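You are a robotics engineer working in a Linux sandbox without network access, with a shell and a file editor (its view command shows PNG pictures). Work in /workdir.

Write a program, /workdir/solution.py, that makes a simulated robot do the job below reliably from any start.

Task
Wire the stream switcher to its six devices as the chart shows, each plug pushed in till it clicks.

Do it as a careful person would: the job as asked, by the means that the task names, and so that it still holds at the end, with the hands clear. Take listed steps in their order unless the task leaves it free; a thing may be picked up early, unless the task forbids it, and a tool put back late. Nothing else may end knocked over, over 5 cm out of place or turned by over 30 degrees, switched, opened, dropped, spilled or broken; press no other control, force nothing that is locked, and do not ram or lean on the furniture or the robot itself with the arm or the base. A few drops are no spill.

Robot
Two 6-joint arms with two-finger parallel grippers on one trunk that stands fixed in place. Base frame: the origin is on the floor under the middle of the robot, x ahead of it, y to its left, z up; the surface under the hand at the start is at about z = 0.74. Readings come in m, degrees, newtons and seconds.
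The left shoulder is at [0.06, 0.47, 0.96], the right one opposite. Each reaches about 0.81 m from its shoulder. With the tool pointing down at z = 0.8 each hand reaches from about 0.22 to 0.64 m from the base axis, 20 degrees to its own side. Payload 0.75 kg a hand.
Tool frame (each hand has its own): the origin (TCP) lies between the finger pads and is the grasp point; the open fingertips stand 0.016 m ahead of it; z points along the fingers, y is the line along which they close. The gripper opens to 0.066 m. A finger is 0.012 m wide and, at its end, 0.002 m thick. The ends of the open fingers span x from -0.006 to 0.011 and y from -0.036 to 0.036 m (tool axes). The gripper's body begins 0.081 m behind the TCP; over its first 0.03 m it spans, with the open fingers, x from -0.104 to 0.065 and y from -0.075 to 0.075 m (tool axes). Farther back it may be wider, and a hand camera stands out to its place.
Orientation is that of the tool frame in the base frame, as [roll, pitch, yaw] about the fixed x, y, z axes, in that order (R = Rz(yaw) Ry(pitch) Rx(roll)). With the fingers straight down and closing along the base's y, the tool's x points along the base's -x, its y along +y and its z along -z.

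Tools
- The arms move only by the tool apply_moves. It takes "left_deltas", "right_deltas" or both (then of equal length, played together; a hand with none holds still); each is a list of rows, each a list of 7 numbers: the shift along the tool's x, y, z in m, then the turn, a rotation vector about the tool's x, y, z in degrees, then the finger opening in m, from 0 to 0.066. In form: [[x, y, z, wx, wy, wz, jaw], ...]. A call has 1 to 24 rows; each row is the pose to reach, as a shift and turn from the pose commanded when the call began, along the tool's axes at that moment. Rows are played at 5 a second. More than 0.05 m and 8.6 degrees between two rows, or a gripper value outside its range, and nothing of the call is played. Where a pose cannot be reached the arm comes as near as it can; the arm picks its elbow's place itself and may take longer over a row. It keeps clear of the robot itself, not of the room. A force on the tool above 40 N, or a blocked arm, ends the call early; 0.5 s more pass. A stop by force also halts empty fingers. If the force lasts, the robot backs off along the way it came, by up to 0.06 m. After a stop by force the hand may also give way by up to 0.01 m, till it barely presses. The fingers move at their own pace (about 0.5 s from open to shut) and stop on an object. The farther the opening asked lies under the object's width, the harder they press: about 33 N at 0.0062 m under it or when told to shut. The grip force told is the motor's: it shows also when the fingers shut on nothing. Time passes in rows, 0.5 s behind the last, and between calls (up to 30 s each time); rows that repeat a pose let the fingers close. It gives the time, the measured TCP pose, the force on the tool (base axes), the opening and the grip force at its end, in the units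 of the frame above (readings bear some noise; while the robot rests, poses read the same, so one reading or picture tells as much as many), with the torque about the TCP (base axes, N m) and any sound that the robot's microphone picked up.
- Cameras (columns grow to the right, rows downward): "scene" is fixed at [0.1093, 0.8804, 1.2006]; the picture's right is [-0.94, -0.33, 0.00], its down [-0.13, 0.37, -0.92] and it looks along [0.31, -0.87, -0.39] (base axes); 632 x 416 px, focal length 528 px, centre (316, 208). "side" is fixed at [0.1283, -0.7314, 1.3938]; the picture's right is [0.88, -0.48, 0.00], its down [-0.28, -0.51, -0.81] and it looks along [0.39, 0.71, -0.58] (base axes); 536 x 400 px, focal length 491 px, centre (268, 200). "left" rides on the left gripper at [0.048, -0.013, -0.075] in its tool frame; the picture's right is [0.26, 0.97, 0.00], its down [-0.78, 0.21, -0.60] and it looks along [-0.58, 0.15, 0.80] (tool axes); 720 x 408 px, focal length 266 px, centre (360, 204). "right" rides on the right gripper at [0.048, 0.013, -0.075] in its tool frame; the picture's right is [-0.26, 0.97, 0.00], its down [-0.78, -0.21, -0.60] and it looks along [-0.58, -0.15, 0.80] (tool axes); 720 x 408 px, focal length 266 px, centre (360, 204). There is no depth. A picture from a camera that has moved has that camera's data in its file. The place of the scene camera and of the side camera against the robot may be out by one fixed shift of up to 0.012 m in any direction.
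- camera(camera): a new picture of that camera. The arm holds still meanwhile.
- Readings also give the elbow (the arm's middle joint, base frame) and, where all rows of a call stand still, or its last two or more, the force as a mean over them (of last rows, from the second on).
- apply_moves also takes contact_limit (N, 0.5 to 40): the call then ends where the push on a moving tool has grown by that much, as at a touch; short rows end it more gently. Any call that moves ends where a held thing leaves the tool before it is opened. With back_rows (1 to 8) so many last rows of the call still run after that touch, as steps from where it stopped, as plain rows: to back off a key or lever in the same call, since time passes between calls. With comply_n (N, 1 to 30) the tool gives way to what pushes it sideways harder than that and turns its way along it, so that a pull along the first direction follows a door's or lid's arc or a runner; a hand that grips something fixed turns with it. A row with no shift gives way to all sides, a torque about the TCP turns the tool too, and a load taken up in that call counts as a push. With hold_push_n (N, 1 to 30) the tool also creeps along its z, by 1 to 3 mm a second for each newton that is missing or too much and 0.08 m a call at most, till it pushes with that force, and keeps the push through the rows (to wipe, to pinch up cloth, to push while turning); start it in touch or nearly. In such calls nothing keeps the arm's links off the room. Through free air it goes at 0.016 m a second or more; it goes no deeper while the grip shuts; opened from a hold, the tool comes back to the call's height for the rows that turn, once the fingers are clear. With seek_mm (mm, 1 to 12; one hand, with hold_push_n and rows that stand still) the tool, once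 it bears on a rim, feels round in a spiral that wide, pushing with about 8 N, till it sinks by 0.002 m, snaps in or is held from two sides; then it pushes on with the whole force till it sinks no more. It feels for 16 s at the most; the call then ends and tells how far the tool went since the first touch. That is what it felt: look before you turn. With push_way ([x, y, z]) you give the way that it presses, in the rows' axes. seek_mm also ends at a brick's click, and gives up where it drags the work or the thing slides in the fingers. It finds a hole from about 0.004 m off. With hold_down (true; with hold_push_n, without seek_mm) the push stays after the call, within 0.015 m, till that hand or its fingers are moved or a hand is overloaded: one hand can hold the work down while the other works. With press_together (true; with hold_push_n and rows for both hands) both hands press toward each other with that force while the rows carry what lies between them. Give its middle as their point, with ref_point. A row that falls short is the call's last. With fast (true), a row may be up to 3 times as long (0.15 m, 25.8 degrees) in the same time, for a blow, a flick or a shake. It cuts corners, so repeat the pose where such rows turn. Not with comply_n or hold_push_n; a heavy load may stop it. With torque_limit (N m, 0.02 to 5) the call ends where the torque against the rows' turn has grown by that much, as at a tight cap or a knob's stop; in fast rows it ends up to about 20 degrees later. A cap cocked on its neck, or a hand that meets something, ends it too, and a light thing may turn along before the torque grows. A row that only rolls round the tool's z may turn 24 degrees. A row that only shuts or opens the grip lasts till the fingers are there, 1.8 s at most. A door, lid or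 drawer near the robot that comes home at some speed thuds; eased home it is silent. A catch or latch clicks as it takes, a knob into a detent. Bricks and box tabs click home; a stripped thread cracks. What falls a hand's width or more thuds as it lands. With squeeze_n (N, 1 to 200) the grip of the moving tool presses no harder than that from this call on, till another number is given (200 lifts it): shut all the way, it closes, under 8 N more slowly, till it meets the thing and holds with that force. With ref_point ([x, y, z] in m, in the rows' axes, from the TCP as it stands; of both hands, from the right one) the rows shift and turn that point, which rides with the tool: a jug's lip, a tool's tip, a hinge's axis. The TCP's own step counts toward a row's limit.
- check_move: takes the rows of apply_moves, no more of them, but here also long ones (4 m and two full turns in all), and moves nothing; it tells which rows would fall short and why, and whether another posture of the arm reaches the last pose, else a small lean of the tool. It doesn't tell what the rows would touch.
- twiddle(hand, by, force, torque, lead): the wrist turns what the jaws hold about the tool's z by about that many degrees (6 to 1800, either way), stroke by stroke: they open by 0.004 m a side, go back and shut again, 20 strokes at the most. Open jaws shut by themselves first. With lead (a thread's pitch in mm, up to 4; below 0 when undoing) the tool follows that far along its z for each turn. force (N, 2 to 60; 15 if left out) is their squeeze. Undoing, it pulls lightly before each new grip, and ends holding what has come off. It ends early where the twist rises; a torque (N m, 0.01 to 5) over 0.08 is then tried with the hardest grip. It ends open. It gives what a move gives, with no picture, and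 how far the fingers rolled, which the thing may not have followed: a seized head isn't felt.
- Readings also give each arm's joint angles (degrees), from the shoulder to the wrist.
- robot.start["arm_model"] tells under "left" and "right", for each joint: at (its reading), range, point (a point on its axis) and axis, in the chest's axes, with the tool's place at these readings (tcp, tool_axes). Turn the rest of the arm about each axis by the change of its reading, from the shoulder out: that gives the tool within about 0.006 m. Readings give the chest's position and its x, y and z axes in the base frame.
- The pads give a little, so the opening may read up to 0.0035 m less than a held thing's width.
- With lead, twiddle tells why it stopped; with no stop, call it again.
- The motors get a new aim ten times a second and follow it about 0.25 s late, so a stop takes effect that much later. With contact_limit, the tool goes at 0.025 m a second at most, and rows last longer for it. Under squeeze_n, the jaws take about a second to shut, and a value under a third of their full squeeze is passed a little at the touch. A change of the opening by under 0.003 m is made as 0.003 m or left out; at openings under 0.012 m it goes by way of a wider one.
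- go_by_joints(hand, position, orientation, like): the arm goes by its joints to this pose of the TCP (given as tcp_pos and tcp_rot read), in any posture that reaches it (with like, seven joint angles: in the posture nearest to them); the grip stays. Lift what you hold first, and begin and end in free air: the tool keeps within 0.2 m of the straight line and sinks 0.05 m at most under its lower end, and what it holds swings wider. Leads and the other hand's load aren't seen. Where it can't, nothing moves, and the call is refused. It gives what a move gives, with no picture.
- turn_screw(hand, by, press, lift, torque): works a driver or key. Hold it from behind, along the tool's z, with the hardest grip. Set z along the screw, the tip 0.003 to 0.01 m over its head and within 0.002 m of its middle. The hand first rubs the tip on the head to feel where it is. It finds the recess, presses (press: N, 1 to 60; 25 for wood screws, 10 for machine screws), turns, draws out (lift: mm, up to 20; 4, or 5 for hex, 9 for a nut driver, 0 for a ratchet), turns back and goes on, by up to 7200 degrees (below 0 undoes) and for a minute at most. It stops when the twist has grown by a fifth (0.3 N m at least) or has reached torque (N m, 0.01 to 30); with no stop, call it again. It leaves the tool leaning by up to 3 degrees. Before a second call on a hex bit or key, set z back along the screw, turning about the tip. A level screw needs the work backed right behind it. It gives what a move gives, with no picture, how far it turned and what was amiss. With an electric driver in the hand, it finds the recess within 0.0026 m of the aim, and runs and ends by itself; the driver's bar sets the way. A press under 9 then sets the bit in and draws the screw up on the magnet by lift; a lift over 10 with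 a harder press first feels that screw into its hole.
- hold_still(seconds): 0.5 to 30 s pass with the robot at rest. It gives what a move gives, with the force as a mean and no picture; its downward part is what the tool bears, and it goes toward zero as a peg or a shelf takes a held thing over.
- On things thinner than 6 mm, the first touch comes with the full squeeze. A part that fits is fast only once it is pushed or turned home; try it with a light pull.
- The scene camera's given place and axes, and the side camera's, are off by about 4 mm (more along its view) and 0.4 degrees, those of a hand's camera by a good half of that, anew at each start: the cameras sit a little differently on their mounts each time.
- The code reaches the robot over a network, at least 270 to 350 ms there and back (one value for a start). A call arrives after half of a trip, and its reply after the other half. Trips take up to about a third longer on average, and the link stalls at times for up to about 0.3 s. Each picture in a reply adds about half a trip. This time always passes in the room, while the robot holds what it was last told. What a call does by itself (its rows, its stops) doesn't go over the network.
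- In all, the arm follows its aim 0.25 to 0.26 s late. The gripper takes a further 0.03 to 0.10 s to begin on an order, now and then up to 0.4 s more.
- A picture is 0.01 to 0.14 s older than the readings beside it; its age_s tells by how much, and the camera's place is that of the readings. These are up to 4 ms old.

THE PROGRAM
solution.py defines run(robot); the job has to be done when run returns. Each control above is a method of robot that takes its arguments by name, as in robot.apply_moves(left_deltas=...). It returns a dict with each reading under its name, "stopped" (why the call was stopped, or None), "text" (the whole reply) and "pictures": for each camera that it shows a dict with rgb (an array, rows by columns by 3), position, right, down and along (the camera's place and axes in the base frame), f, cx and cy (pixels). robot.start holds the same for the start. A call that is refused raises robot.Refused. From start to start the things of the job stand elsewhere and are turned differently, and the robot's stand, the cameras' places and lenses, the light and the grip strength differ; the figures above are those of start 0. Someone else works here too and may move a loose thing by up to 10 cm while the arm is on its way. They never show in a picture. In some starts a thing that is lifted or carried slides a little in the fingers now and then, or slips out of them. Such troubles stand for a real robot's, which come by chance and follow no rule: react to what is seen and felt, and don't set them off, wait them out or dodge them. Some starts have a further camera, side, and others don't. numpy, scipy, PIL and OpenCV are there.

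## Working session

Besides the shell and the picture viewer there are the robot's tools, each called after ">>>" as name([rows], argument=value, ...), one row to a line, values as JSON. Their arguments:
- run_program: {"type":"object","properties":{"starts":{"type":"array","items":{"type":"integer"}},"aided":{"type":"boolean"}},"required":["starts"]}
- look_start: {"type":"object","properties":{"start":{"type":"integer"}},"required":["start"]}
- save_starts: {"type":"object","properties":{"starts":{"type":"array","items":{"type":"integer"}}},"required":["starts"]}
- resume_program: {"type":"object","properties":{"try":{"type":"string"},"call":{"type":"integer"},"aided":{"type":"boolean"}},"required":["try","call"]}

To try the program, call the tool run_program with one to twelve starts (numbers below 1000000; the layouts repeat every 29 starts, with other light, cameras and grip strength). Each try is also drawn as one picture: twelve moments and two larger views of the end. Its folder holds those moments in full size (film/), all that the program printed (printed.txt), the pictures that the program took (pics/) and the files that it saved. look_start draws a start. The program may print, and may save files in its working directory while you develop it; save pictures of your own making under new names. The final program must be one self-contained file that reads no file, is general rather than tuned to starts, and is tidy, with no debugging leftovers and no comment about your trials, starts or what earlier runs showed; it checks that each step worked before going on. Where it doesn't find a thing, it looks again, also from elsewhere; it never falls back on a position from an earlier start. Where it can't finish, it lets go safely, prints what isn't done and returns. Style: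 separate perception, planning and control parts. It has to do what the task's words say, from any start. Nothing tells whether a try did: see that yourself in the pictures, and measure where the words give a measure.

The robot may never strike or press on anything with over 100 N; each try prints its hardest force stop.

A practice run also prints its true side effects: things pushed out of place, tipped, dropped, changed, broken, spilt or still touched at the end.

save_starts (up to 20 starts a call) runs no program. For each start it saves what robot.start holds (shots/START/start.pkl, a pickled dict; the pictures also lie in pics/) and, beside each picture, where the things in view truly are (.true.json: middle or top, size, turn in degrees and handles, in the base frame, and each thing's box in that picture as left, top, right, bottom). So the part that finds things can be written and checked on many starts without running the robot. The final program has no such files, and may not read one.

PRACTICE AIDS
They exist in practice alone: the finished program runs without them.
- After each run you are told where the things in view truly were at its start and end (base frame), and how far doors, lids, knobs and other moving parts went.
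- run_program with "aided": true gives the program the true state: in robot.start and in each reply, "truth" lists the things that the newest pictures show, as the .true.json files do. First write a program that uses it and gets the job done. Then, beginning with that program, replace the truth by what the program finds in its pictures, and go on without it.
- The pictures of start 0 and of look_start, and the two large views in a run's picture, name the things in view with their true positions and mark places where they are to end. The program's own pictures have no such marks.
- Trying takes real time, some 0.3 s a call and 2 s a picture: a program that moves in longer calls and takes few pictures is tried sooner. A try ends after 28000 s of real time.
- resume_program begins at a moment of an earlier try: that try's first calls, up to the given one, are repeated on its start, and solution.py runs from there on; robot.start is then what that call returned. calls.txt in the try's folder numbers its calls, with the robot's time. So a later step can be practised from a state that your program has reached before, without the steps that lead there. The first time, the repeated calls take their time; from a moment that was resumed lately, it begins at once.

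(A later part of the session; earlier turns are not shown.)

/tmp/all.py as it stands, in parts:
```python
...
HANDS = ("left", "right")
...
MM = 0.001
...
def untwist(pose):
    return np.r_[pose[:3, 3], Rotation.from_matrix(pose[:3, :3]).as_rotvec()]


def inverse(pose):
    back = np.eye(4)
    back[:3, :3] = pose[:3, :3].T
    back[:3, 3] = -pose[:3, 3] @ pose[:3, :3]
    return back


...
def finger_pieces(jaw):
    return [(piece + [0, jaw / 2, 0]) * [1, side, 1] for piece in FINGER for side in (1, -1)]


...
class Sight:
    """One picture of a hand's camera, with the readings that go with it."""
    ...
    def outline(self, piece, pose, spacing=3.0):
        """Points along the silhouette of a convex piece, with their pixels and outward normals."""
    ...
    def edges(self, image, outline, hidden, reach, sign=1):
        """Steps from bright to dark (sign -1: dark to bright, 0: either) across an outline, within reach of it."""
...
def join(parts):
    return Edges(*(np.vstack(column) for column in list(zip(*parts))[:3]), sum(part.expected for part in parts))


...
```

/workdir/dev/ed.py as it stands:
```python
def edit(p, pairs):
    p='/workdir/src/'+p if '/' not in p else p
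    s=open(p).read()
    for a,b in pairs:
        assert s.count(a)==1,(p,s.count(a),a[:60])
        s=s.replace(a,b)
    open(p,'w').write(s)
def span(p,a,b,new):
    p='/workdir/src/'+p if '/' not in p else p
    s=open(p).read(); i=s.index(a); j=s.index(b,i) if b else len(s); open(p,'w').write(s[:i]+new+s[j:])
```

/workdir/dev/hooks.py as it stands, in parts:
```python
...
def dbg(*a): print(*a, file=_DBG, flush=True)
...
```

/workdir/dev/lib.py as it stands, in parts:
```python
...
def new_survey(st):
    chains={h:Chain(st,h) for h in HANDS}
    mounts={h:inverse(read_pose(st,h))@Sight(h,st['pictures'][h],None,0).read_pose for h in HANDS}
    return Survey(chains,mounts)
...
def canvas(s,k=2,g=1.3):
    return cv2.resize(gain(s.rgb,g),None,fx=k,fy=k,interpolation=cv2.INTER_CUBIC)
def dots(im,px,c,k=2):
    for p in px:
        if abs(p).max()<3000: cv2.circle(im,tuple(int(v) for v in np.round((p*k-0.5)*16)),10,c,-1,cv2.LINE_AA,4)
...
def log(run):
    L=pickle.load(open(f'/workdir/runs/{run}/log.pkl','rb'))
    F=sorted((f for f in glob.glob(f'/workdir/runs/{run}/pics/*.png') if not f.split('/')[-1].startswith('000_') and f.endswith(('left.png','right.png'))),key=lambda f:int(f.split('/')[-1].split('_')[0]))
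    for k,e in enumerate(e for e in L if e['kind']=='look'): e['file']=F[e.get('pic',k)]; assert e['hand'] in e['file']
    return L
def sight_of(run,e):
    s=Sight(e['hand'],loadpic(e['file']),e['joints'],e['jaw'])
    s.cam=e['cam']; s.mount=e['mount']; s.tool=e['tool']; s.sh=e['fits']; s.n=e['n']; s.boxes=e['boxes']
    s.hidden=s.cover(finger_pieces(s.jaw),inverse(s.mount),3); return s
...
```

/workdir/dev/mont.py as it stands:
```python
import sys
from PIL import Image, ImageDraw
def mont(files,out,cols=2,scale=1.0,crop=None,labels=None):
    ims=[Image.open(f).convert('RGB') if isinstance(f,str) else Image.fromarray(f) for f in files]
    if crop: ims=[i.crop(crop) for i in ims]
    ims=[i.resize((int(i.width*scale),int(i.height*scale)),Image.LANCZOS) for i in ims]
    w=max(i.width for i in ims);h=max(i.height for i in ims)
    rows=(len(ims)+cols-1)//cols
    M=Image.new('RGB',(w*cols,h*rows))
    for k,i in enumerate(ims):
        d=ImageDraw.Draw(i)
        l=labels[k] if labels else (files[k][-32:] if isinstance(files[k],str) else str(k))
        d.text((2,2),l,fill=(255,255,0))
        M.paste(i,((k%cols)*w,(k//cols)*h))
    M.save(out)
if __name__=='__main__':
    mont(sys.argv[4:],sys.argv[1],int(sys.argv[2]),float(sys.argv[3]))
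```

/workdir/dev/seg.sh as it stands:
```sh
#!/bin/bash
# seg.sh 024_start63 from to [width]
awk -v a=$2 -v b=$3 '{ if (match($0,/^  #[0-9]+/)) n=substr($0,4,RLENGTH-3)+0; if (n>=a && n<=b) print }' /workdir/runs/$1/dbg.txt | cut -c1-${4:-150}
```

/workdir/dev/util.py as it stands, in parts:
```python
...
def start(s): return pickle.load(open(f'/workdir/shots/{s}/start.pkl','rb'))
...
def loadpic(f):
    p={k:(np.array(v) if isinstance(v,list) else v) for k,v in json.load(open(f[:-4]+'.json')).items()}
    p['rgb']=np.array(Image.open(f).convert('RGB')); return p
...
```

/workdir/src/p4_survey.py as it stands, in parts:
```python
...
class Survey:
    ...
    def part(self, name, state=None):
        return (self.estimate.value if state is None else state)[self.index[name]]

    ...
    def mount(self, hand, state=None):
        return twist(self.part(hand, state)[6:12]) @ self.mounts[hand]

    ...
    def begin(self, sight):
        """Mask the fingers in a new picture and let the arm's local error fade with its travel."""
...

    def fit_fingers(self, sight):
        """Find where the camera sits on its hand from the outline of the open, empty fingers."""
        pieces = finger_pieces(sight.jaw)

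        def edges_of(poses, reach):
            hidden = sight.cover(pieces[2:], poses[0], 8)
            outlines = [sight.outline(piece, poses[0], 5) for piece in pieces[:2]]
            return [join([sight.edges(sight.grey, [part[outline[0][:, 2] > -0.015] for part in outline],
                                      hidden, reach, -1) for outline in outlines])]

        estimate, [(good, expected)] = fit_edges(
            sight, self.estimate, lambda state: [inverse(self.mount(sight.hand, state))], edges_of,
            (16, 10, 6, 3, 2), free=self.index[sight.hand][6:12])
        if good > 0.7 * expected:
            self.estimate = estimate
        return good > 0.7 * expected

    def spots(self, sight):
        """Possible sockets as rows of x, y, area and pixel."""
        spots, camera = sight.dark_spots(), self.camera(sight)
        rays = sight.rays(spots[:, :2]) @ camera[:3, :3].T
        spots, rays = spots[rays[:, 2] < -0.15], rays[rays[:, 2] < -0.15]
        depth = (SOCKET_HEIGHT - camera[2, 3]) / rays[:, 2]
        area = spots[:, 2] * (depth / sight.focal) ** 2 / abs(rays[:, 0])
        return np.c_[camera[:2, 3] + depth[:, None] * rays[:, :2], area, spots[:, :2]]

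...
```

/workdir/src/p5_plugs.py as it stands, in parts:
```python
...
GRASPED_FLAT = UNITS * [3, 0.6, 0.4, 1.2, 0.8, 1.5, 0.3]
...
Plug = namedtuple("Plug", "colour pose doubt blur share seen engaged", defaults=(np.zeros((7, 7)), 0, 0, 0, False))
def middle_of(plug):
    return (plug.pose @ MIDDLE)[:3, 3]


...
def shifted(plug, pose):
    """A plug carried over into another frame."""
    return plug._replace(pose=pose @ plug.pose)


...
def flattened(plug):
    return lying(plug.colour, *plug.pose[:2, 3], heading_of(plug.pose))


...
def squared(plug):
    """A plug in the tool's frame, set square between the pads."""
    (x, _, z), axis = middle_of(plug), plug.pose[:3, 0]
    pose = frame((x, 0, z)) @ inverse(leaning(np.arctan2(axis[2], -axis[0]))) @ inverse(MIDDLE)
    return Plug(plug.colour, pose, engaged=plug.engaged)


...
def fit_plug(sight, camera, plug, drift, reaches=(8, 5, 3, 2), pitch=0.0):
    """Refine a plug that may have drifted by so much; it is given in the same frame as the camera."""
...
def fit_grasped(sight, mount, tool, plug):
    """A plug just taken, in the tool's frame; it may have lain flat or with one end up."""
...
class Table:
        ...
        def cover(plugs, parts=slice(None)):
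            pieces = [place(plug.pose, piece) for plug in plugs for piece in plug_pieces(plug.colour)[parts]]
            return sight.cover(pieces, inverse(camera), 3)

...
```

```bash
cd /workdir; dev/seg.sh 024_start101 368 432 140 | grep -v '^  #.* ra .*w1[01]\.[0-9] *$'
```

```text
  look 370 {'swi': 1.0} [547.7 -70.6  -0.3] held [-16.6   0.6  23.7][-178.4  -28.1  176.2] s0.44 b-0.07
  look 372 {'swi': 1.0} [548.1 -70.5  -0.3] held [-16.5   0.8  23.7][-178.5  -28.   176.3] s0.04 b0.02
   lined h0.0 [-9.3 -0.8 -0.2][-0.3  0.  -0.4]
    push ff0 [-8.  -0.2 -4.2][-0.4  0.6 -0.3] u[1.4 0.5]
  look 377 {'swi': 1.0} [548.4 -70.7  -0.4] held [-16.6   0.7  23.7][-178.4  -28.2  175.9] s0.04 b-0.52
    push ff0 [-8.  -0.7 -5.2][-0.4  0.3  0.2] u[ 0.2 -0.7]
    push ff2 [-7.9 -1.2 -5.1][-0.4  0.2  0. ] u[ 0.2 -1.3]
    rub [-7.6 -1.   2. ][ 0.2 -0.3  0.2] u[ 0.6 -1. ]
    rub [-7.2 -0.8  2.3][ 0.4 -0.4 -0.2] u[ 0.9 -0.8]
    push ff4 [-7.1 -0.8  2.2][ 0.4 -0.4 -0.2] u[ 1.  -0.8]
  look 383 {'swi': 0.99} [548.2 -70.4  -0.4] held [-16.6   0.7  23.7][-178.4  -28.2  176.1] s0.04 b-0.43
    push ff6 [-6.7 -0.8  2.2][ 0.3 -0.3 -0.1] u[0.2 0.3]
    push ff8 [-6.1 -1.   1.4][ 0.2 -0.3 -0.1] u[0.8 0.1]
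  look 386 {'swi': 0.99} [548.2 -70.6  -0.4] held [-16.6   0.7  23.7][-178.4  -28.2  176. ] s0.04 b-0.51
    push ff10 [-5.6 -0.8  0.2][ 0.3 -0.2 -0.2] u[ 0.5 -0.1]
  look 388 {'swi': 0.99} [548.3 -70.4  -0.4] held [-16.5   0.7  23.7][-178.4  -28.2  176. ] s0.08 b-0.40
   entered False [-5.7 -0.6 -0. ][ 0.4 -0.2 -0.2] u[0. 0.]
  look 391 {'swi': 0.99} [548.1 -70.2  -0.4] held [-16.5   0.8  23.7][-178.4  -28.1  176.1] s0.08 b-0.26
  look 393 {'swi': 1.0} [548.1 -70.3  -0.4] held [-16.5   0.7  23.7][-178.4  -28.1  176.1] s0.08 b-0.27
   lined h0.5 [-5.3  0.1  0.7][ 0.2 -0.1 -0. ]
    push ff0 [-3.4  0.9 -3.1][ 0.1  0.4 -0. ] u[1.9 0.8]
  look 397 {'swi': 0.99} [548.2 -70.4  -0.5] held [-16.6   0.7  23.7][-178.4  -28.2  176.1] s0.04 b-0.49
    push ff0 [-3.3  0.9 -3.3][-0.   0.4  0.2] u[ 0.1 -0. ]
    push ff2 [-3.1  0.3 -4. ][-0.1 -0.   0.5] u[ 0.4 -0.6]
    rub [ 5.1 -6.4  5.8][ 0.4 -0.5 -0.8] u[ 8.5 -7.2]
  #401 t615 rh [ 512.8 -138.   781.4] F[-5.7, -2.0, 2.7] w10.8  
  look 402 {'swi': 1.0} [547.9 -70.6  -0.4] held [-16.5   0.8  23.7][-178.5  -28.1  176.2] s0.08 b-0.40 eng
   entered True [ 5.3 -5.7  5.4][ 0.5 -0.5 -0.7] u[0. 0.]
    push ff0 [ 6.6 -4.5  1.8][ 0.1 -0.1 -0.5] u[1.3 1.3]
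    push ff0 [ 6.5 -4.3  1.6][ 0.1  0.  -0.4] u[1.3 1.5]
    push ff2 [ 6.6 -4.3  1.6][-0.1  0.1 -0.3] u[1.4 1.4]
    push ff4 [ 7.  -4.4  1.1][-0.1  0.1 -0.3] u[1.8 1.3]
    push ff6 [ 7.3 -4.1  1. ][-0.   0.1 -0.3] u[2.1 1.7]
    push ff8 [ 8.1 -3.9  0.1][-0.   0.2 -0.2] u[2.9 1.9]
    push ff8 [ 8.4 -3.1  0.2][ 0.1  0.1 -0.3] u[3.1 2.6]
    push ff10 [ 9.  -3.2 -0. ][ 0.1  0.1 -0.2] u[3.7 2.5]
    push ff12 [ 9.5 -2.7  0.1][0.2 0.  0.1] u[4.3 3. ]
    push ff14 [10.3 -2.1  0.3][0.3 0.  0.3] u[5.  3.6]
    push ff16 [10.9 -2.1  0.6][ 0.3 -0.1  0.4] u[5.7 3.7]
    push ff18 [25.2 -6.   7.9][ 1.  -1.3 -0.2] u[20.  -0.2] rock
  #415 t640 rh [ 532.7 -138.7  783.5] F[-17.8, -2.0, 0.7] w10.8  
  #416 t642 rh [ 532.9 -138.6  783.7] F[-17.0, -1.0, 1.0] w10.8  
  #417 t643 rh [ 532.9 -138.4  783.9] F[-13.8, 1.6, 1.3] w10.8  
  #418 t644 rh [ 533.  -138.3  784.1] F[-13.7, 1.3, 0.4] w10.8  
  look 419 {'swi': 0.99} [547.7 -71.   -0.3] held [-16.5   0.8  23.7][-178.5  -28.1  176.2] s0.08 b-0.60 eng
    push ff18 [29.6 -5.   7.1][ 0.7 -0.3 -0.1] u[3.9 0.1]
  #421 t648 ra [ 536.4 -136.9  782.2] F[3.0, 3.2, 0.5] w10.8 STOP 3 (right hand): the force on the tool passed its limit at 40 N (the readin
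!! #421 stopped in row 3 (right hand): the force on the tool passed its limit at 40 N (the reading
  #422 t650 rh [ 536.3 -136.5  782.1] F[2.8, 3.3, 0.0] w10.8  
  #423 t651 rh [ 536.3 -136.4  782. ] F[2.9, 2.8, 0.6] w10.8  
  look 424 {'swi': 0.99} [547.5 -70.8  -0.3] held [-16.5   0.8  23.7][-178.5  -28.1  176.2] s0.00 b-0.41 eng
!! #424 left in [29.1 -3.2  5.9][ 0.5 -0.4  0. ]
  #425 t654 ra [ 535.3 -135.8  781.5] F[-1.5, -0.7, -0.5] w23.8  
  #426 t655 ra [ 519.1 -141.6  809.1] F[9.8, 6.6, -4.6] w23.8  
  #427 t657 ra [ 482.6 -139.   894.5] F[7.6, 7.0, -1.4] w66.0  
  #428 t659 rg [ 422.5 -135.6  900.9] F[-8.1, -8.2, -0.7] w66.0  
  #429 t660 ra [ 477.1 -133.6  854.7] F[2.0, 1.2, 3.8] w66.0  
  look 430 {'swi': 0.99, 'mic': 1.0, 'mon': 0.98, 'spe': 1.0, 'pow': 0.81}  
??  #430 swi b none 
  #431 t666 ra [ 455.4 -106.9  855.5] F[-7.8, -8.1, 0.2] w66.0  
  look 432 {'swi': 0.99, 'mic': 1.0, 'pow': 0.79}  
??  #432 swi b [ 7.8 -7.6  1. ][ 3.8 -2.1  9.7] s0.88 seen1.00 
== #432 switcher b(555,-141,9) z763 s0.88 r lean31 back18 gap5 pull0 
```

```bash
cd /workdir; python3 - <<'E'
import re,glob,numpy as np
for d in sorted(glob.glob('runs/024_start*')+glob.glob('runs/022_start*')):
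    L=open(d+'/dbg.txt').read().split('\n'); hand=None; ys={'l':[],'r':[]}; fz={'l':[],'r':[]}; calls=[]
    for l in L:
        m=re.match(r'  #(\d+) t\d+ (\w)\w \[.*?\] F\[(.*?)\]',l)
        if m: hand=m.group(2); calls.append(float(m.group(3).split(',')[2]))
        m=re.match(r'    grasped \[\s*(\S+)\s+(\S+)\s+(\S+?)\s*\]',l)
        if m: ys[hand].append(float(m.group(2))); fz[hand].append(calls[-2])
    print(d[5:], *[f"{h}: y{np.median(ys[h]):+.1f} Fz med{np.median(fz[h]):.0f} max{max(fz[h]):.0f} n>10:{sum(f>10 for f in fz[h])}/{len(fz[h])}" for h in 'lr' if ys[h]])
E
cat dev/show.py
```

```text
022_start110 l: y-0.5 Fz med3 max4 n>10:0/10 r: y-0.2 Fz med4 max4 n>10:0/11
022_start112 l: y-0.2 Fz med4 max6 n>10:0/19 r: y+0.1 Fz med4 max4 n>10:0/11
022_start55 l: y+0.0 Fz med3 max6 n>10:0/12 r: y+0.2 Fz med3 max5 n>10:0/12
022_start56 l: y-0.1 Fz med3 max4 n>10:0/9 r: y-0.2 Fz med4 max4 n>10:0/8
022_start58 l: y-0.3 Fz med4 max6 n>10:0/13 r: y-0.1 Fz med4 max5 n>10:0/8
022_start66 l: y-0.2 Fz med3 max5 n>10:0/13 r: y+0.2 Fz med4 max4 n>10:0/7
022_start70 l: y-0.3 Fz med3 max5 n>10:0/8 r: y+0.0 Fz med4 max5 n>10:0/13
022_start72 l: y+0.0 Fz med3 max5 n>10:0/6 r: y+0.2 Fz med4 max4 n>10:0/18
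022_start73 l: y-0.1 Fz med4 max4 n>10:0/8 r: y+0.1 Fz med3 max4 n>10:0/12
022_start77 l: y-0.2 Fz med3 max5 n>10:0/8 r: y-0.2 Fz med3 max5 n>10:0/9
022_start81 l: y-0.2 Fz med3 max5 n>10:0/10 r: y+0.0 Fz med4 max5 n>10:0/12
022_start83 l: y-0.2 Fz med4 max6 n>10:0/17 r: y-0.1 Fz med3 max4 n>10:0/5
024_start101 l: y-0.1 Fz med4 max4 n>10:0/6 r: y+0.2 Fz med3 max5 n>10:0/17
024_start102 l: y-0.1 Fz med4 max5 n>10:0/9 r: y-0.3 Fz med4 max5 n>10:0/13
024_start139 l: y+0.0 Fz med4 max8 n>10:0/11 r: y+0.0 Fz med4 max5 n>10:0/12
024_start141 l: y-0.3 Fz med4 max5 n>10:0/19 r: y-0.1 Fz med4 max5 n>10:0/5
024_start57 l: y-0.1 Fz med4 max5 n>10:0/9 r: y+0.1 Fz med4 max5 n>10:0/9
024_start61 l: y-0.1 Fz med4 max5 n>10:0/9 r: y+0.2 Fz med4 max5 n>10:0/8
024_start63 l: y+0.2 Fz med4 max6 n>10:0/6 r: y-2.8 Fz med10 max29 n>10:6/11
024_start68 l: y-0.3 Fz med3 max4 n>10:0/11 r: y-2.9 Fz med9 max25 n>10:3/8
024_start75 l: y-0.3 Fz med4 max7 n>10:0/8 r: y-0.1 Fz med4 max5 n>10:0/10
024_start79 l: y-0.1 Fz med3 max6 n>10:0/7 r: y+0.1 Fz med3 max4 n>10:0/9
024_start95 l: y-0.3 Fz med3 max5 n>10:0/13 r: y+0.3 Fz med4 max5 n>10:0/8
024_start99 l: y+0.1 Fz med3 max5 n>10:0/10 r: y+0.0 Fz med4 max9 n>10:0/11
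from lib import *
# show.py cols scale run:n1,n2,.. : the first look at or after each n, whole picture
cols=int(sys.argv[1]); scale=float(sys.argv[2]); ims=[];lb=[]
for arg in sys.argv[3:]:
    run,ns=arg.split(':'); L=[e for e in log(run) if e['kind']=='look']
    for n in ns.split(','):
        e=next(e for e in L if e['n']>=int(n))
        s=sight_of(run,e); g=min(2.2,170/np.percentile(s.grey,85)); im=canvas(s,1,g)
        for c,T in e.get('plugs',[]): draw_plug(im,s,c,T,1)
        for b,T in e['boxes'].items():
            for o,sg in box_outlines(s,b,inverse(s.cam)@T): dots(im,o[1][::2],(0,255,0),1)
        ims.append(np.ascontiguousarray(im[::-1,::-1])); lb.append(run[9:]+' '+str(e['n']))
mont(ims,'/workdir/view/a.png',cols,scale,labels=lb)
```

```bash
cd /workdir/dev; cat lib.py | head -60; for k in 63 68 61; do ./seg.sh 024_start$k 1 4; done; python3 show.py 2 0.9 024_start63:2,4 024_start68:2,4 024_start61:2,4 && echo ok
```

```text
import glob, pickle, sys, time, json
sys.path.insert(0,'/workdir/dev')
_src=''.join(open(f).read() for f in sorted(glob.glob('/workdir/src/p*.py')))
open('/tmp/_lib.py','w').write(_src)
exec(compile(_src,'/tmp/_lib.py','exec'))
from util import start, runpics, gain
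from mont import mont
np.set_printoptions(precision=4,suppress=True,linewidth=200)
def new_survey(st):
    chains={h:Chain(st,h) for h in HANDS}
    mounts={h:inverse(read_pose(st,h))@Sight(h,st['pictures'][h],None,0).read_pose for h in HANDS}
    return Survey(chains,mounts)
def old_sights(run):
    return [Sight(p['hand'],p,np.radians(p['q'])[[0,1,3,4,5,6]],p['jaw']) for p in runpics(run) if p['hand'] in HANDS]
def canvas(s,k=2,g=1.3):
    return cv2.resize(gain(s.rgb,g),None,fx=k,fy=k,interpolation=cv2.INTER_CUBIC)
def dots(im,px,c,k=2):
    for p in px:
        if abs(p).max()<3000: cv2.circle(im,tuple(int(v) for v in np.round((p*k-0.5)*16)),10,c,-1,cv2.LINE_AA,4)
def draw_boxes(im,S,s,k=2):
    w=inverse(S.camera(s))
    for b in S.known:
        for o,sg in box_outlines(s,b,w@S.box(b)): dots(im,o[1],(0,255,0),k)
def surveyed(run):
    """survey on an old run; returns survey and sights with .cam"""
    st=start(int(run.split('start')[1])); S=new_survey(st); P=old_sights(run)
    if len(P)>40:
        order=[21,45,4,5,3,2,1,0]+list(range(6,12))+[28,29,27,26,25,24]+list(range(30,36))
    else: order=range(len(P))
    for h in HANDS:
        s=Sight(h,st['pictures'][h],np.radians(st[h+'_joint angles'])[[0,1,3,4,5,6]],st[h+'_gripper_width'])
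        if len(P)<=40: S.begin(s); print('fingers',S.fit_fingers(s))
    out=[]
    for rep in range(2):
      for i in order:
        s=P[i]; S.begin(s)
        if i in(21,45) and len(P)>40:
            if not rep: S.fit_fingers(s)
            S.begin(s); sh={}
        elif s.hand not in S.locked:
            if not S.lock(s): continue
            sh={}
        else: sh=S.update(s)
        if S.known: S.discover(s,[b for b in BOXES if b not in S.known])
        s.cam=S.camera(s); s.tool=S.tool_in(s); s.sh=sh; s.mount=S.mount(s.hand)
        if rep: out.append(s)
    return S,out
def load_sv(run):
    L=pickle.load(open(f'/tmp/sv_{run}.pkl','rb')); out=[]
    for d in L[:-1]:
        s=Sight(d['hand'],dict(rgb=d['rgb'],f=266.,cx=360.,cy=204.,right=[1,0,0],down=[0,1,0],along=[0,0,1],position=[0,0,0]),None,d['jaw']); s.cam=d['cam']; s.hidden=d['hidden']; s.sh=d['sh']; out.append(s)
    return out,L[-1]
def draw_plug(im,s,colour,pose,k=2,c=(0,255,255)):
    for pc in plug_pieces(colour): dots(im,s.outline(pc,pose,3)[1],c,k)
from util import loadpic
def log(run):
    L=pickle.load(open(f'/workdir/runs/{run}/log.pkl','rb'))
    F=sorted((f for f in glob.glob(f'/workdir/runs/{run}/pics/*.png') if not f.split('/')[-1].startswith('000_') and f.endswith(('left.png','right.png'))),key=lambda f:int(f.split('/')[-1].split('_')[0]))
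    for k,e in enumerate(e for e in L if e['kind']=='look'): e['file']=F[e.get('pic',k)]; assert e['hand'] in e['file']
    return L
  #1 t2 lg [299.1 328.4 974.8] F[6.3, -5.1, 1.5] w65.9  
  look 2 {}  
  #3 t5 rg [ 299.2 -328.7  975.1] F[4.9, 3.2, 1.1] w65.9  
  look 4 {}  
  #1 t2 lg [299.1 328.1 975. ] F[4.4, -3.1, 1.6] w66.0  
  look 2 {}  
  #3 t4 rg [ 299.1 -328.3  974.9] F[4.5, 5.1, 1.5] w66.0  
  look 4 {}  
  #1 t2 lg [300.  329.3 975.3] F[4.9, -6.1, 0.7] w66.1  
  look 2 {}  
  #3 t4 rg [ 299.  -328.8  975.2] F[5.4, 4.9, 1.1] w66.1  
  look 4 {}  
ok
```

View /workdir/view/a.png

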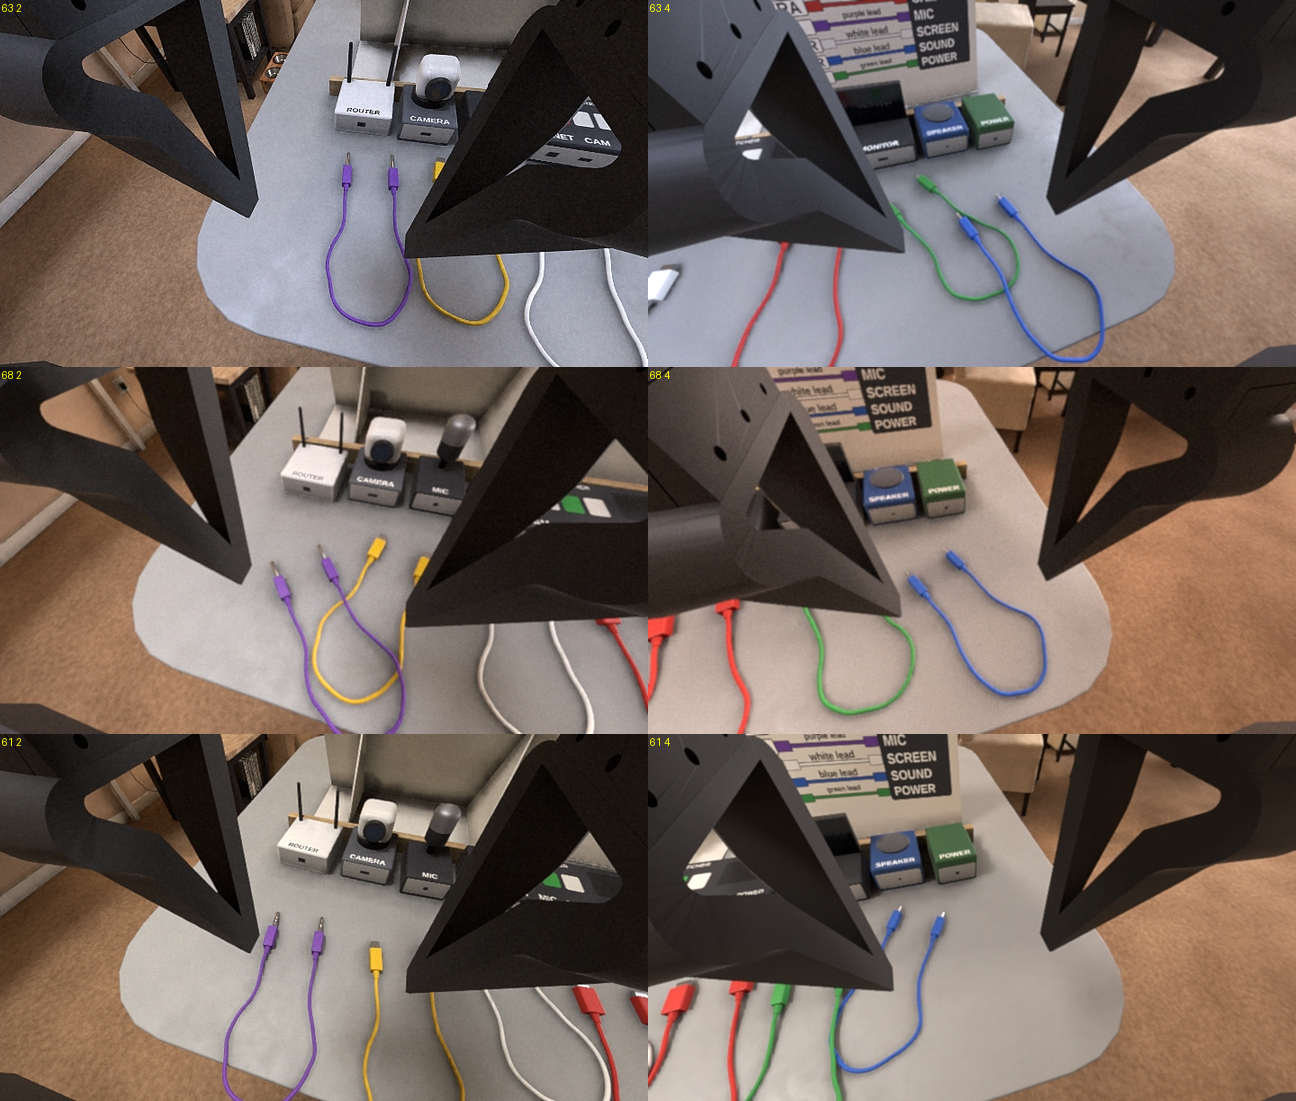

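```bash
cd /workdir/dev; sed -n 60,80p lib.py; cat util.py; ls ../shots | wc -l; ls ../runs/024_start63/pics | head -8; cat ../runs/024_start63/pics/$(ls ../runs/024_start63/pics | grep json | head -1) | head -c 600
```

```text
    return L
def sight_of(run,e):
    s=Sight(e['hand'],loadpic(e['file']),e['joints'],e['jaw'])
    s.cam=e['cam']; s.mount=e['mount']; s.tool=e['tool']; s.sh=e['fits']; s.n=e['n']; s.boxes=e['boxes']
    s.hidden=s.cover(finger_pieces(s.jaw),inverse(s.mount),3); return s
def sights(run,dz=0):
    P=[sight_of(run,e) for e in log(run) if e["kind"]=="look"]
    for s in P: s.cam=raised(s.cam,dz)
    return P
def state_at(run,n):
    """survey as it was before the first look after call n"""
    L=[e for e in log(run) if e['kind']=='look']; S=new_survey(start(int(run.split('start')[1])%29))
    e=next(e for e in L if e['n']>=n); S.estimate=Estimate(*[x.copy() for x in e['before']]); S.known=list(e['known']); S.locked=set(HANDS)
    return S,e
import re
def table_at(run,n,L=None):
    """table from the scans between the step before call n and call n"""
    L=L or [e for e in log(run) if e['kind']=='look']; T=open(f'/workdir/runs/{run}/dbg.txt').read()
    last=max([0]+[int(m) for m in re.findall(r'== #(\d+)',T) if int(m)<n])
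    es=[e for e in L if last<e['n']<=n and e.get('scan')]
    S=new_survey(start(int(run.split('start')[1])%29)); e=next((x for x in L if x['n']>es[-1]['n']),es[-1])
import pickle, json, glob, numpy as np, cv2
from PIL import Image
def start(s): return pickle.load(open(f'/workdir/shots/{s}/start.pkl','rb'))
def camR(p): 
    R=np.stack([p['right'],p['down'],p['along']],1); u,_,v=np.linalg.svd(R); return u@v
def proj(p,P):
    q=(np.asarray(P)-p['position'])@camR(p); return q[...,:2]/q[...,2:]*p['f']+[p['cx'],p['cy']]
def back(p,uv,z):
    uv=np.asarray(uv,float); d=np.concatenate([(uv-[p['cx'],p['cy']])/p['f'],np.ones(uv.shape[:-1]+(1,))],-1)@camR(p).T
    return p['position']+d*((z-p['position'][2])/d[...,2:])
def ortho(p,z,x0,x1,y0,y1,res):
    X,Y=np.meshgrid(np.arange(x1,x0,-res),np.arange(y1,y0,-res),indexing='ij')
    uv=proj(p,np.stack([X,Y,0*X+z],-1)).astype(np.float32)-0.5
    return cv2.remap(p['rgb'],uv[...,0],uv[...,1],cv2.INTER_CUBIC)
def loadpic(f):
    p={k:(np.array(v) if isinstance(v,list) else v) for k,v in json.load(open(f[:-4]+'.json')).items()}
    p['rgb']=np.array(Image.open(f).convert('RGB')); return p
def runpics(run):
    out=[]
    for e in pickle.load(open(f'/workdir/runs/{run}/log.pkl','rb')):
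        if e[0]=='move': last=e[4]
        if e[0]=='pic':
            h=e[1]; p=dict(e[2]['pictures'][h]); p['hand']=h
            if h in('left','right'):
                p['q']=np.array(last[h+'_joint angles']); p['jaw']=last[h+'_gripper_width']; p['tcp']=np.array(last[h+'_tcp_pos']); p['rot']=last[h+'_tcp_rot']; p['force']=last[h+'_contact_force']
            out.append(p)
    return out
def gain(im,g): return np.clip(im.astype(float)*g,0,255).astype(np.uint8)
29
000_left.json
000_left.png
000_right.json
000_right.png
000_scene.json
000_scene.png
000_side.json
000_side.png
{"position": [0.3015, 0.0473, 1.1014], "right": [-0.2513, 0.9677, 0.0218], "down": [0.7844, 0.1904, 0.5903], "along": [0.567, 0.1655, -0.8069], "f": 266.0, "cx": 360.0, "cy": 204.0, "age_s": 0.054}
```

```bash
cd /workdir/dev; cat > t50.py <<'E'
from lib import *
import os
# cache the finger pictures and the grasp offsets of all runs
out=[]
for d in sorted(glob.glob('/workdir/runs/02[0-4]_start*')+glob.glob('/workdir/runs/01[7-9]_start*')):
    run=os.path.basename(d)
    try: L=[e for e in log(run) if e['kind']=='look']
    except Exception as x: continue
    for h in HANDS:
        es=[e for e in L if e['hand']==h]
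        if not es or es[0]['n']>6: continue
        ys=[middle_of(Plug(*e['held']))[1] for e in es if 'held' in e and e['held'][4]>0.8]
        out.append((run,h,es[0],np.median(ys) if ys else np.nan,[e for e in es[1:] if e['jaw']>0.06][:4], es[-1]['mount']))
pickle.dump(out,open('/tmp/fingers.pkl','wb')); print(len(out))
E
python3 t50.py; cat > t51.py <<'E'
from lib import *
D=pickle.load(open('/tmp/fingers.pkl','rb')); _fe=fit_edges; T=[]
def fit_edges(*a,**k):
    r=_fe(*a,**k); T.append(r[1]); return r
rows=[]
for run,h,e,y,more,_ in D:
    S=new_survey(start(0)); s=Sight(h,loadpic(e['file']),e['joints'],e['jaw']); S.begin(s); T.clear(); ok=S.fit_fingers(s)
    g,x=np.sum(T[-1],0); rows.append((g/x,run,h,ok,x,y*1e3,(S.part(h)[6:12]*[1e3,1e3,1e3,57.3,57.3,57.3]).round(1)))
for r in sorted(rows,key=lambda r:r[0])[:14]: print('%.2f %s %s %s %d y%.1f %s'%r)
print(np.percentile([r[0] for r in rows],[10,25,50,75]), np.std([r[6] for r in rows],0), np.abs([r[6] for r in rows]).max(0))
E
python3 t51.py
```

```text
190Traceback (most recent call last):
  File "/workdir/dev/t51.py", line 8, in <module>
    g,x=np.sum(T[-1],0); rows.append((g/x,run,h,ok,x,y*1e3,(S.part(h)[6:12]*[1e3,1e3,1e3,57.3,57.3,57.3]).round(1)))
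               ~^^^^
IndexError: list index out of range
```

```bash
cd /workdir/dev; sed -i 's/^rows=\[\]/import lib; lib.fit_edges=fit_edges; rows=[]/' t51.py; python3 t51.py
```

```text
0.89 017_start6 right True 124 y-3.2 [-1.8  0.1  7.  -0.2  0.1 -1. ]
0.89 024_start63 right True 118 y-2.9 [-0.9  0.2  5.2 -0.1  0.1 -1.2]
0.89 024_start68 right True 109 y-3.2 [ 2.  -1.9  2.  -0.1  0.1 -1.2]
0.93 018_start32 right True 99 y-0.0 [ 1.2 -0.3 -2.7 -0.   0.2  0.2]
0.94 018_start53 right True 105 y-0.1 [ 0.1  1.3  0.4 -0.   0.1  0.2]
0.95 022_start81 right True 112 y-0.1 [-0.1 -1.5  2.   0.1  0.1  0.1]
0.95 023_start81 right True 112 ynan [-0.1 -1.5  2.   0.1  0.1  0.1]
0.95 017_start11 left True 117 y-0.0 [ 0.9  2.5  4.4 -0.1  0.1 -0.2]
0.96 022_start110 right True 104 y-0.3 [-0.2  2.1  0.1 -0.  -0.2  0. ]
0.96 023_start110 right True 104 ynan [-0.2  2.1  0.1 -0.  -0.2  0. ]
0.97 017_start18 right True 97 y-3.3 [ 3.9  0.1 -2.8  0.  -0.1  0.2]
0.97 020_start51 right True 98 y-0.1 [ 0.5 -1.6 -4.2  0.1  0.1  0. ]
0.97 022_start83 left True 103 y0.0 [ 0.9  0.6 -2.1  0.1 -0.   0. ]
0.97 023_start83 left True 103 ynan [ 0.9  0.6 -2.1  0.1 -0.   0. ]
[0.98   0.9907 1.     1.    ] [1.8249 1.5041 2.4074 0.1225 0.1207 0.2122] [5.2 4.4 7.  0.3 0.3 1.2]
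```

```bash
cd /workdir/dev; cat > t52.py <<'E'
from lib import *
D=pickle.load(open('/tmp/fingers.pkl','rb')); ims=[];lb=[]
for run,h,e,y,more,_ in D:
    if abs(y)>1.5e-3:
        S=new_survey(start(0)); s=Sight(h,loadpic(e['file']),e['joints'],e['jaw']); S.begin(s); m0=S.mount(h); S.fit_fingers(s)
        im=canvas(s,2,1.5)
        for m,c in((m0,(255,0,0)),(S.mount(h),(0,255,0))):
            for pc in finger_pieces(s.jaw)[:2]:
                o=s.outline(pc,inverse(m),5); dots(im,o[1][o[0][:,2]>-0.015],c,2)
        ims.append(np.ascontiguousarray(im[::-1,::-1][250:650,250:1150])); lb.append(run)
mont(ims,'/workdir/view/a.png',2,0.75,labels=lb)
E
python3 t52.py && echo ok
```

```text
ok
```

View /workdir/view/a.png

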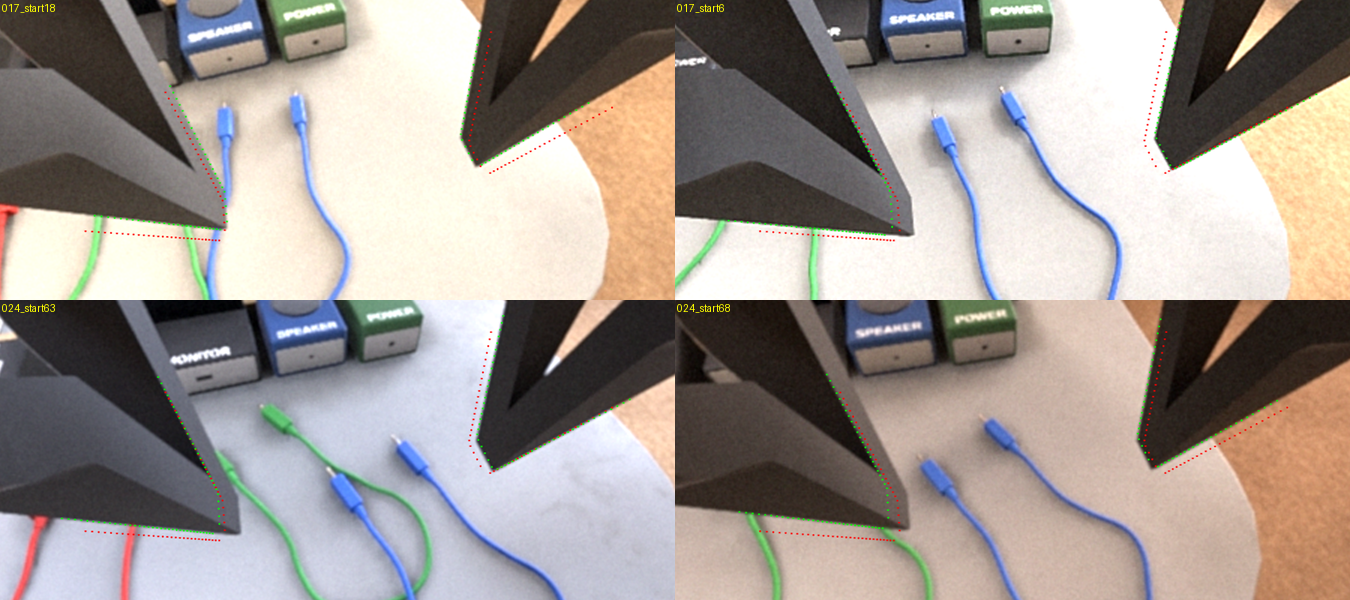

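```bash
cd /workdir; python3 - <<'E'
import sys; sys.path.insert(0,'dev')
from ed import *
span('p4_survey.py','    def fit_fingers(self, sight):','    def spots(self, sight):','''    def fit_fingers(self, sight):
        """Find where the camera sits on its hand from the outline of the open, empty fingers; tells whether it did."""
        pieces, free = finger_pieces(sight.jaw), self.index[sight.hand][6:12]

        def edges_of(poses, reach):
            hidden = sight.cover(pieces[2:], poses[0], 8)
            outlines = [sight.outline(piece, poses[0], 5) for piece in pieces[:2]]
            return [join([sight.edges(sight.grey, [part[outline[0][:, 2] > -0.015] for part in outline],
                                      hidden, reach, -1) for outline in outlines])]

        # A lit finger has edges within its outline too, so the fit begins at several places.
        best = 0.8, None
        for aside, reach in ((0, 16), (3, 16), (-3, 16), (3, 10), (-3, 10)):
            start = self.estimate.value.copy()
            start[free[1]] += aside * MM
            estimate, [(good, expected)] = fit_edges(
                sight, self.estimate, lambda state: [inverse(self.mount(sight.hand, state))], edges_of,
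                (reach, 10, 6, 3, 2), start, free)
            best = max(best, (good / max(expected, 1), estimate), key=lambda entry: entry[0])
        self.estimate = best[1] or self.estimate
        return best[1] is not None

''')
E
cd dev; cat > t51.py <<'E'
from lib import *
D=pickle.load(open('/tmp/fingers.pkl','rb')); _fe=fit_edges; T=[]
def fit_edges(*a,**k):
    r=_fe(*a,**k); T.append(r[1][0][0]/r[1][0][1]); return r
import lib; lib.fit_edges=fit_edges; rows=[]
for run,h,e,y,more,mount in D:
    S=new_survey(start(0)); s=Sight(h,loadpic(e['file']),e['joints'],e['jaw']); S.begin(s); T.clear(); ok=S.fit_fingers(s)
    d=untwist(S.mount(h)@inverse(e['mount']))
    rows.append((max(T),run,h,ok,np.round(T,2),y*1e3,(S.part(h)[6:12]*[1e3,1e3,1e3,57.3,57.3,57.3]).round(1)))
for r in sorted(rows,key=lambda r:r[0])[:5]+[r for r in rows if abs(r[5])>1.5 or r[0]>r[4][0]+0.02]: print('%.2f %s %s %s %s y%.1f %s'%r)
print(np.percentile([r[0] for r in rows],[10,25,50,75]), np.std([r[6] for r in rows],0), np.abs([r[6] for r in rows]).max(0))
E
time python3 t51.py
```

```text
0.93 018_start32 right True [0.93 0.93 0.89 0.93 0.89] y-0.0 [ 1.2 -0.3 -2.7 -0.   0.2  0.2]
0.94 018_start53 right True [0.94 0.94 0.89 0.94 0.9 ] y-0.1 [ 0.1  1.3  0.4 -0.   0.1  0.2]
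0.95 022_start81 right True [0.95 0.95 0.95 0.73 0.95] y-0.1 [-0.1 -1.5  2.   0.1  0.1  0.1]
0.95 023_start81 right True [0.95 0.95 0.95 0.74 0.95] ynan [-0.1 -1.5  2.   0.1  0.1  0.1]
0.95 017_start11 left True [0.95 0.95 0.95 0.95 0.31] y-0.0 [ 0.9  2.5  4.4 -0.1  0.1 -0.2]
0.97 017_start18 right True [0.97 0.97 0.88 0.87 0.88] y-3.3 [ 3.9  0.1 -2.8  0.  -0.1  0.2]
1.00 017_start6 right True [0.89 1.   0.89 1.   0.89] y-3.2 [ 0.3  3.3 -0.  -0.1  0.1  0.2]
0.98 024_start63 right True [0.89 0.98 0.89 0.98 0.89] y-2.9 [ 1.2  3.3 -1.9  0.   0.   0. ]
1.00 024_start68 right True [0.89 1.   0.89 0.89 0.89] y-3.2 [ 4.5  1.4 -5.7  0.   0.1  0. ]
[0.9814 0.9908 1.     1.    ] [1.8501 1.5339 2.3802 0.1216 0.1204 0.1595] [5.2 4.4 5.9 0.3 0.3 0.4]
real	0m35.781s
user	0m35.609s
sys	0m0.519s
```

```bash
cd /workdir/dev; ./seg.sh 024_start101 357 369 150 | grep -v '^  #'; python3 show.py 2 0.9 024_start101:364,368,370,372 024_start57:679,681 && echo ok; ./seg.sh 024_start57 672 684 150 | grep -v '^  #'
```

```text
  look 359 {'swi': 1.0, 'spe': 1.0, 'pow': 1.0}  
    sight [ 403.3 -380.6  745.8][  0.1   0.5 -12.4] s0.98 seen0.93 b-0.00 from [ 403.2 -380.8  745.9][ -1.4   0.6 -12.6]
  look 361 {'swi': 1.0, 'spe': 1.0, 'pow': 1.0}  
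    sight [ 403.5 -380.7  745.8][  0.2   0.5 -12.3] s1.00 seen0.87 b-0.04 from [ 403.3 -380.6  745.8][  0.1   0.5 -12.4]
  look 364 {'mon': 0.98, 'pow': 1.0}  
    grasped [-16.5   0.8  23.7][-178.5  -28.1  176.2] s0.48 b-0.17 sd0.8 from [-9.3 -1.3 20.2][ 179.5  -28.3 -179.9]
  look 366 {'swi': 0.93, 'mon': 1.0, 'pow': 1.0}  held [-16.5   0.8  23.7][-178.5  -28.1  176.1] s0.27 b-0.21
  look 368 {'swi': 1.0, 'mon': 1.0, 'spe': 1.0, 'pow': 0.85}  held [-16.6   0.6  23.7][-178.4  -28.1  176.1] s0.50 b-0.20
  look 370 {'swi': 1.0} [547.7 -70.6  -0.3] held [-16.6   0.6  23.7][-178.4  -28.1  176.2] s0.44 b-0.07
ok
  look 675 {'mon': 1.0, 'spe': 0.94}  
    grasped [-10.3  -0.   23.5][179.6 -30.9 179.8] s1.00 b-0.04 sd0.6 from [-8.6 -2.4 22.8][ 178.9  -31.5 -179.9]
  look 677 {'mon': 0.99, 'spe': 0.94}  held [-10.4  -0.1  23.4][179.6 -30.8 179.8] s1.00 b-0.14
  look 679 {'mon': 1.0, 'pow': 1.0, 'spe': 1.0}  held [-10.3  -0.2  23.5][179.7 -31.  179.8] s0.97 b0.22
  look 681 {'spe': 0.0} [ 567.6 -278.4   -0.2] held [-10.3  -0.2  23.5][179.7 -31.  179.8] s1.00 b0.12
  look 683 {'spe': 0.0} [ 567.6 -278.4   -0.2] held [-10.3  -0.2  23.5][179.7 -31.  179.8] s1.00 b0.14
!! #683 the plug or its socket cannot be made out
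```

View /workdir/view/a.png

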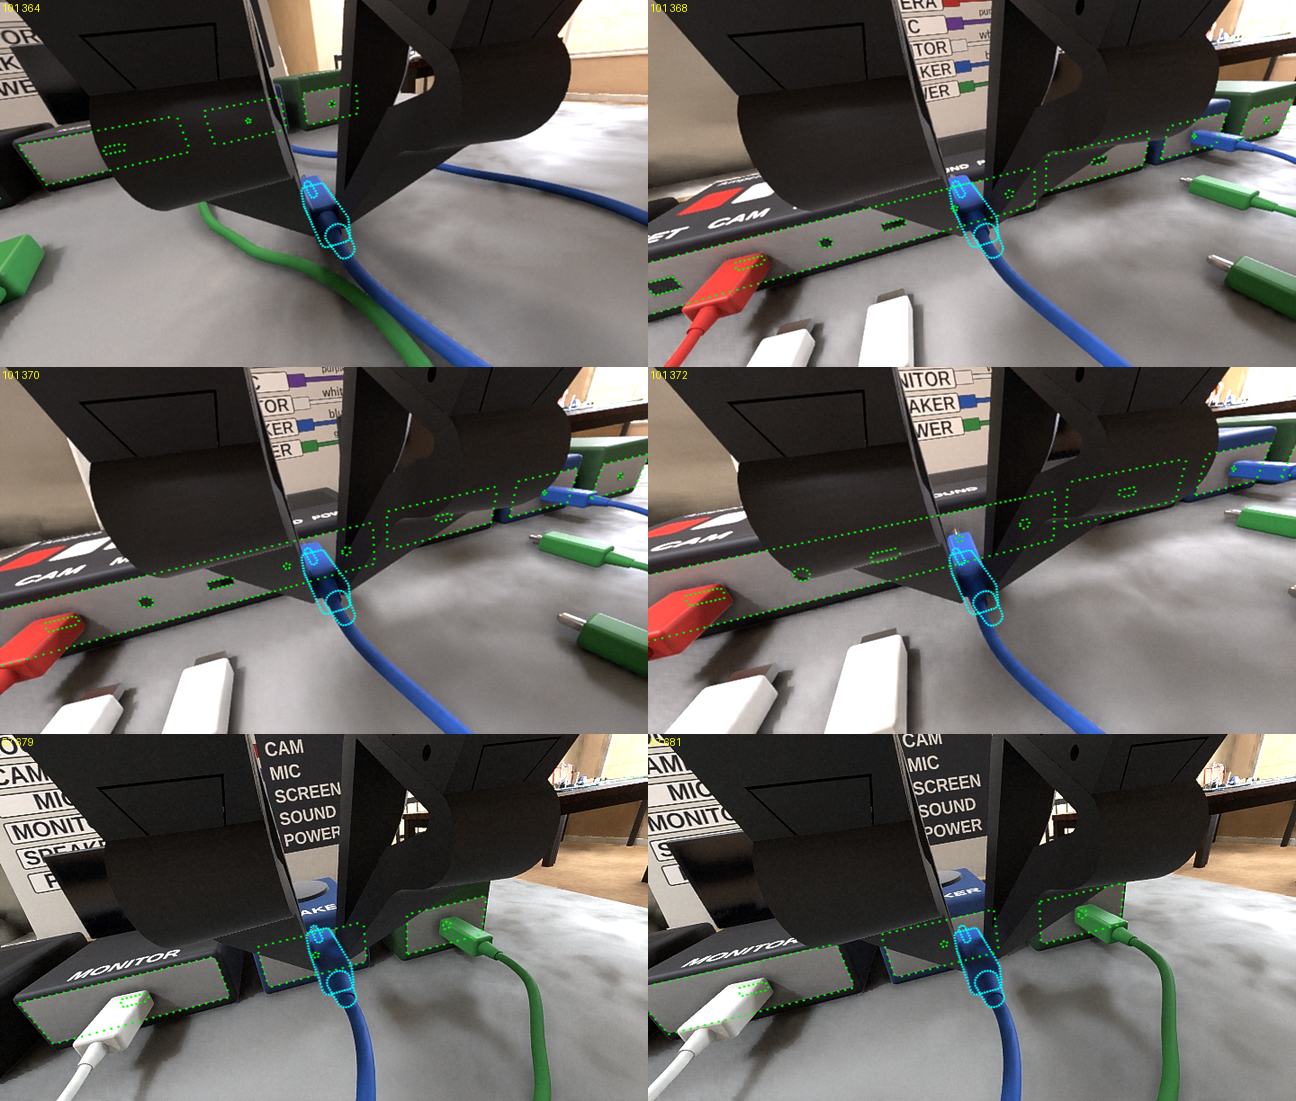

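```bash
cd /workdir/dev; cat > t53.py <<'E'
from lib import *
import os
rows=[]
for d in sorted(glob.glob('/workdir/runs/02[24]_start*')):
    run=os.path.basename(d)
    for e in log(run):
        if e['kind']=='look' and 'grasp' in e:
            s=sight_of(run,e); plug=Plug(*e['grasp'])
            seen=squared(shifted(flattened(plug) if not plug.engaged else plug,inverse(s.tool)))
            got=fit_grasped(s,s.mount,s.tool,plug)
            tight=fit_plug(s,s.mount,seen,GRASPED_FLAT,(3,2,2))
            dd=lambda p:(inverse(seen.pose)@p.pose)[:3,3]*1e3
            rows.append((run,e['n'],plug.colour,got.share,dd(got),tight.share,dd(tight)))
pickle.dump(rows,open('/tmp/g.pkl','wb'))
print(len(rows),np.percentile([r[3] for r in rows],[1,5,10,25,50]),np.percentile([abs(r[4][0]) for r in rows],[50,90,99]))
for r in sorted(rows,key=lambda r:r[3])[:22]: print(r[0],r[1],r[2],'%.2f'%r[3],r[4].round(1),'%.2f'%r[5],r[6].round(1))
E
time python3 t53.py
```

```text
498 [0.6664 0.7759 0.8258 0.8981 0.9839] [0.5837 1.3968 2.47  ]
024_start101 364 blue 0.48 [8.  0.8 0.1] 0.24 [2.7 0.2 0.1]
024_start68 187 white 0.63 [ 0.1 -3.4 -0. ] 0.35 [ 0.1 -0.4 -0.2]
024_start63 231 purple 0.64 [-2.2 -2.5 -0.3] 0.22 [ 0.2 -0.4  0.5]
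024_start95 592 red 0.64 [-1.1 -0.2  1. ] 0.37 [0.4 0.1 0.2]
024_start141 490 purple 0.66 [ 0.7 -0.2 -0.3] 0.66 [ 0.7 -0.2 -0.3]
024_start141 248 green 0.67 [ 0.9 -0.4 -0.3] 0.66 [ 1.  -0.4 -0.4]
024_start68 844 green 0.67 [-1.  -3.5  0.1] 0.31 [-1.  -0.3 -0. ]
022_start81 579 red 0.68 [-0.7  0.2  0.2] 0.67 [-0.7  0.2  0.2]
024_start95 633 green 0.70 [-0.9  0.4 -0.4] 0.68 [-0.9  0.4 -0.4]
024_start102 361 purple 0.71 [-0.2  0.1 -0.5] 0.68 [-0.2  0.1 -0.5]
024_start79 476 red 0.73 [ 0.2  0.7 -0.5] 0.43 [ 1.6  0.6 -0.1]
024_start95 256 white 0.74 [ 0.5 -0.1 -0.2] 0.74 [ 0.5 -0.1 -0.2]
022_start70 203 green 0.76 [0.8 1.3 0.2] 0.72 [ 0.8 -0.2  0.2]
024_start99 101 green 0.76 [-1.5 -0.3 -0.4] 0.73 [-1.1 -0.4 -0.6]
022_start66 238 white 0.76 [ 0.3  0.2 -0.1] 0.75 [ 0.3  0.2 -0.1]
024_start68 890 green 0.77 [ 0.4 -3.7 -0. ] 0.33 [-0.9 -0.8  0.3]
022_start110 372 purple 0.77 [ 0.9  0.7 -0.4] 0.79 [ 0.3  0.4 -0.3]
022_start112 806 purple 0.77 [ 0.3  0.4 -0.8] 0.80 [ 0.1  0.4 -0.7]
024_start75 334 purple 0.77 [ 0.2 -0.1  0.2] 0.75 [ 0.2 -0.1  0.2]
024_start61 150 green 0.77 [0.8 1.3 0. ] 0.74 [0.9 0.4 0.1]
022_start110 318 purple 0.77 [ 0.4  0.  -0.4] 0.79 [ 0.4  0.  -0.4]
022_start83 696 white 0.77 [-0.4  0.2 -0.3] 0.77 [-0.4  0.2 -0.3]
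real	1m4.997s
user	1m4.107s
sys	0m0.480s
```

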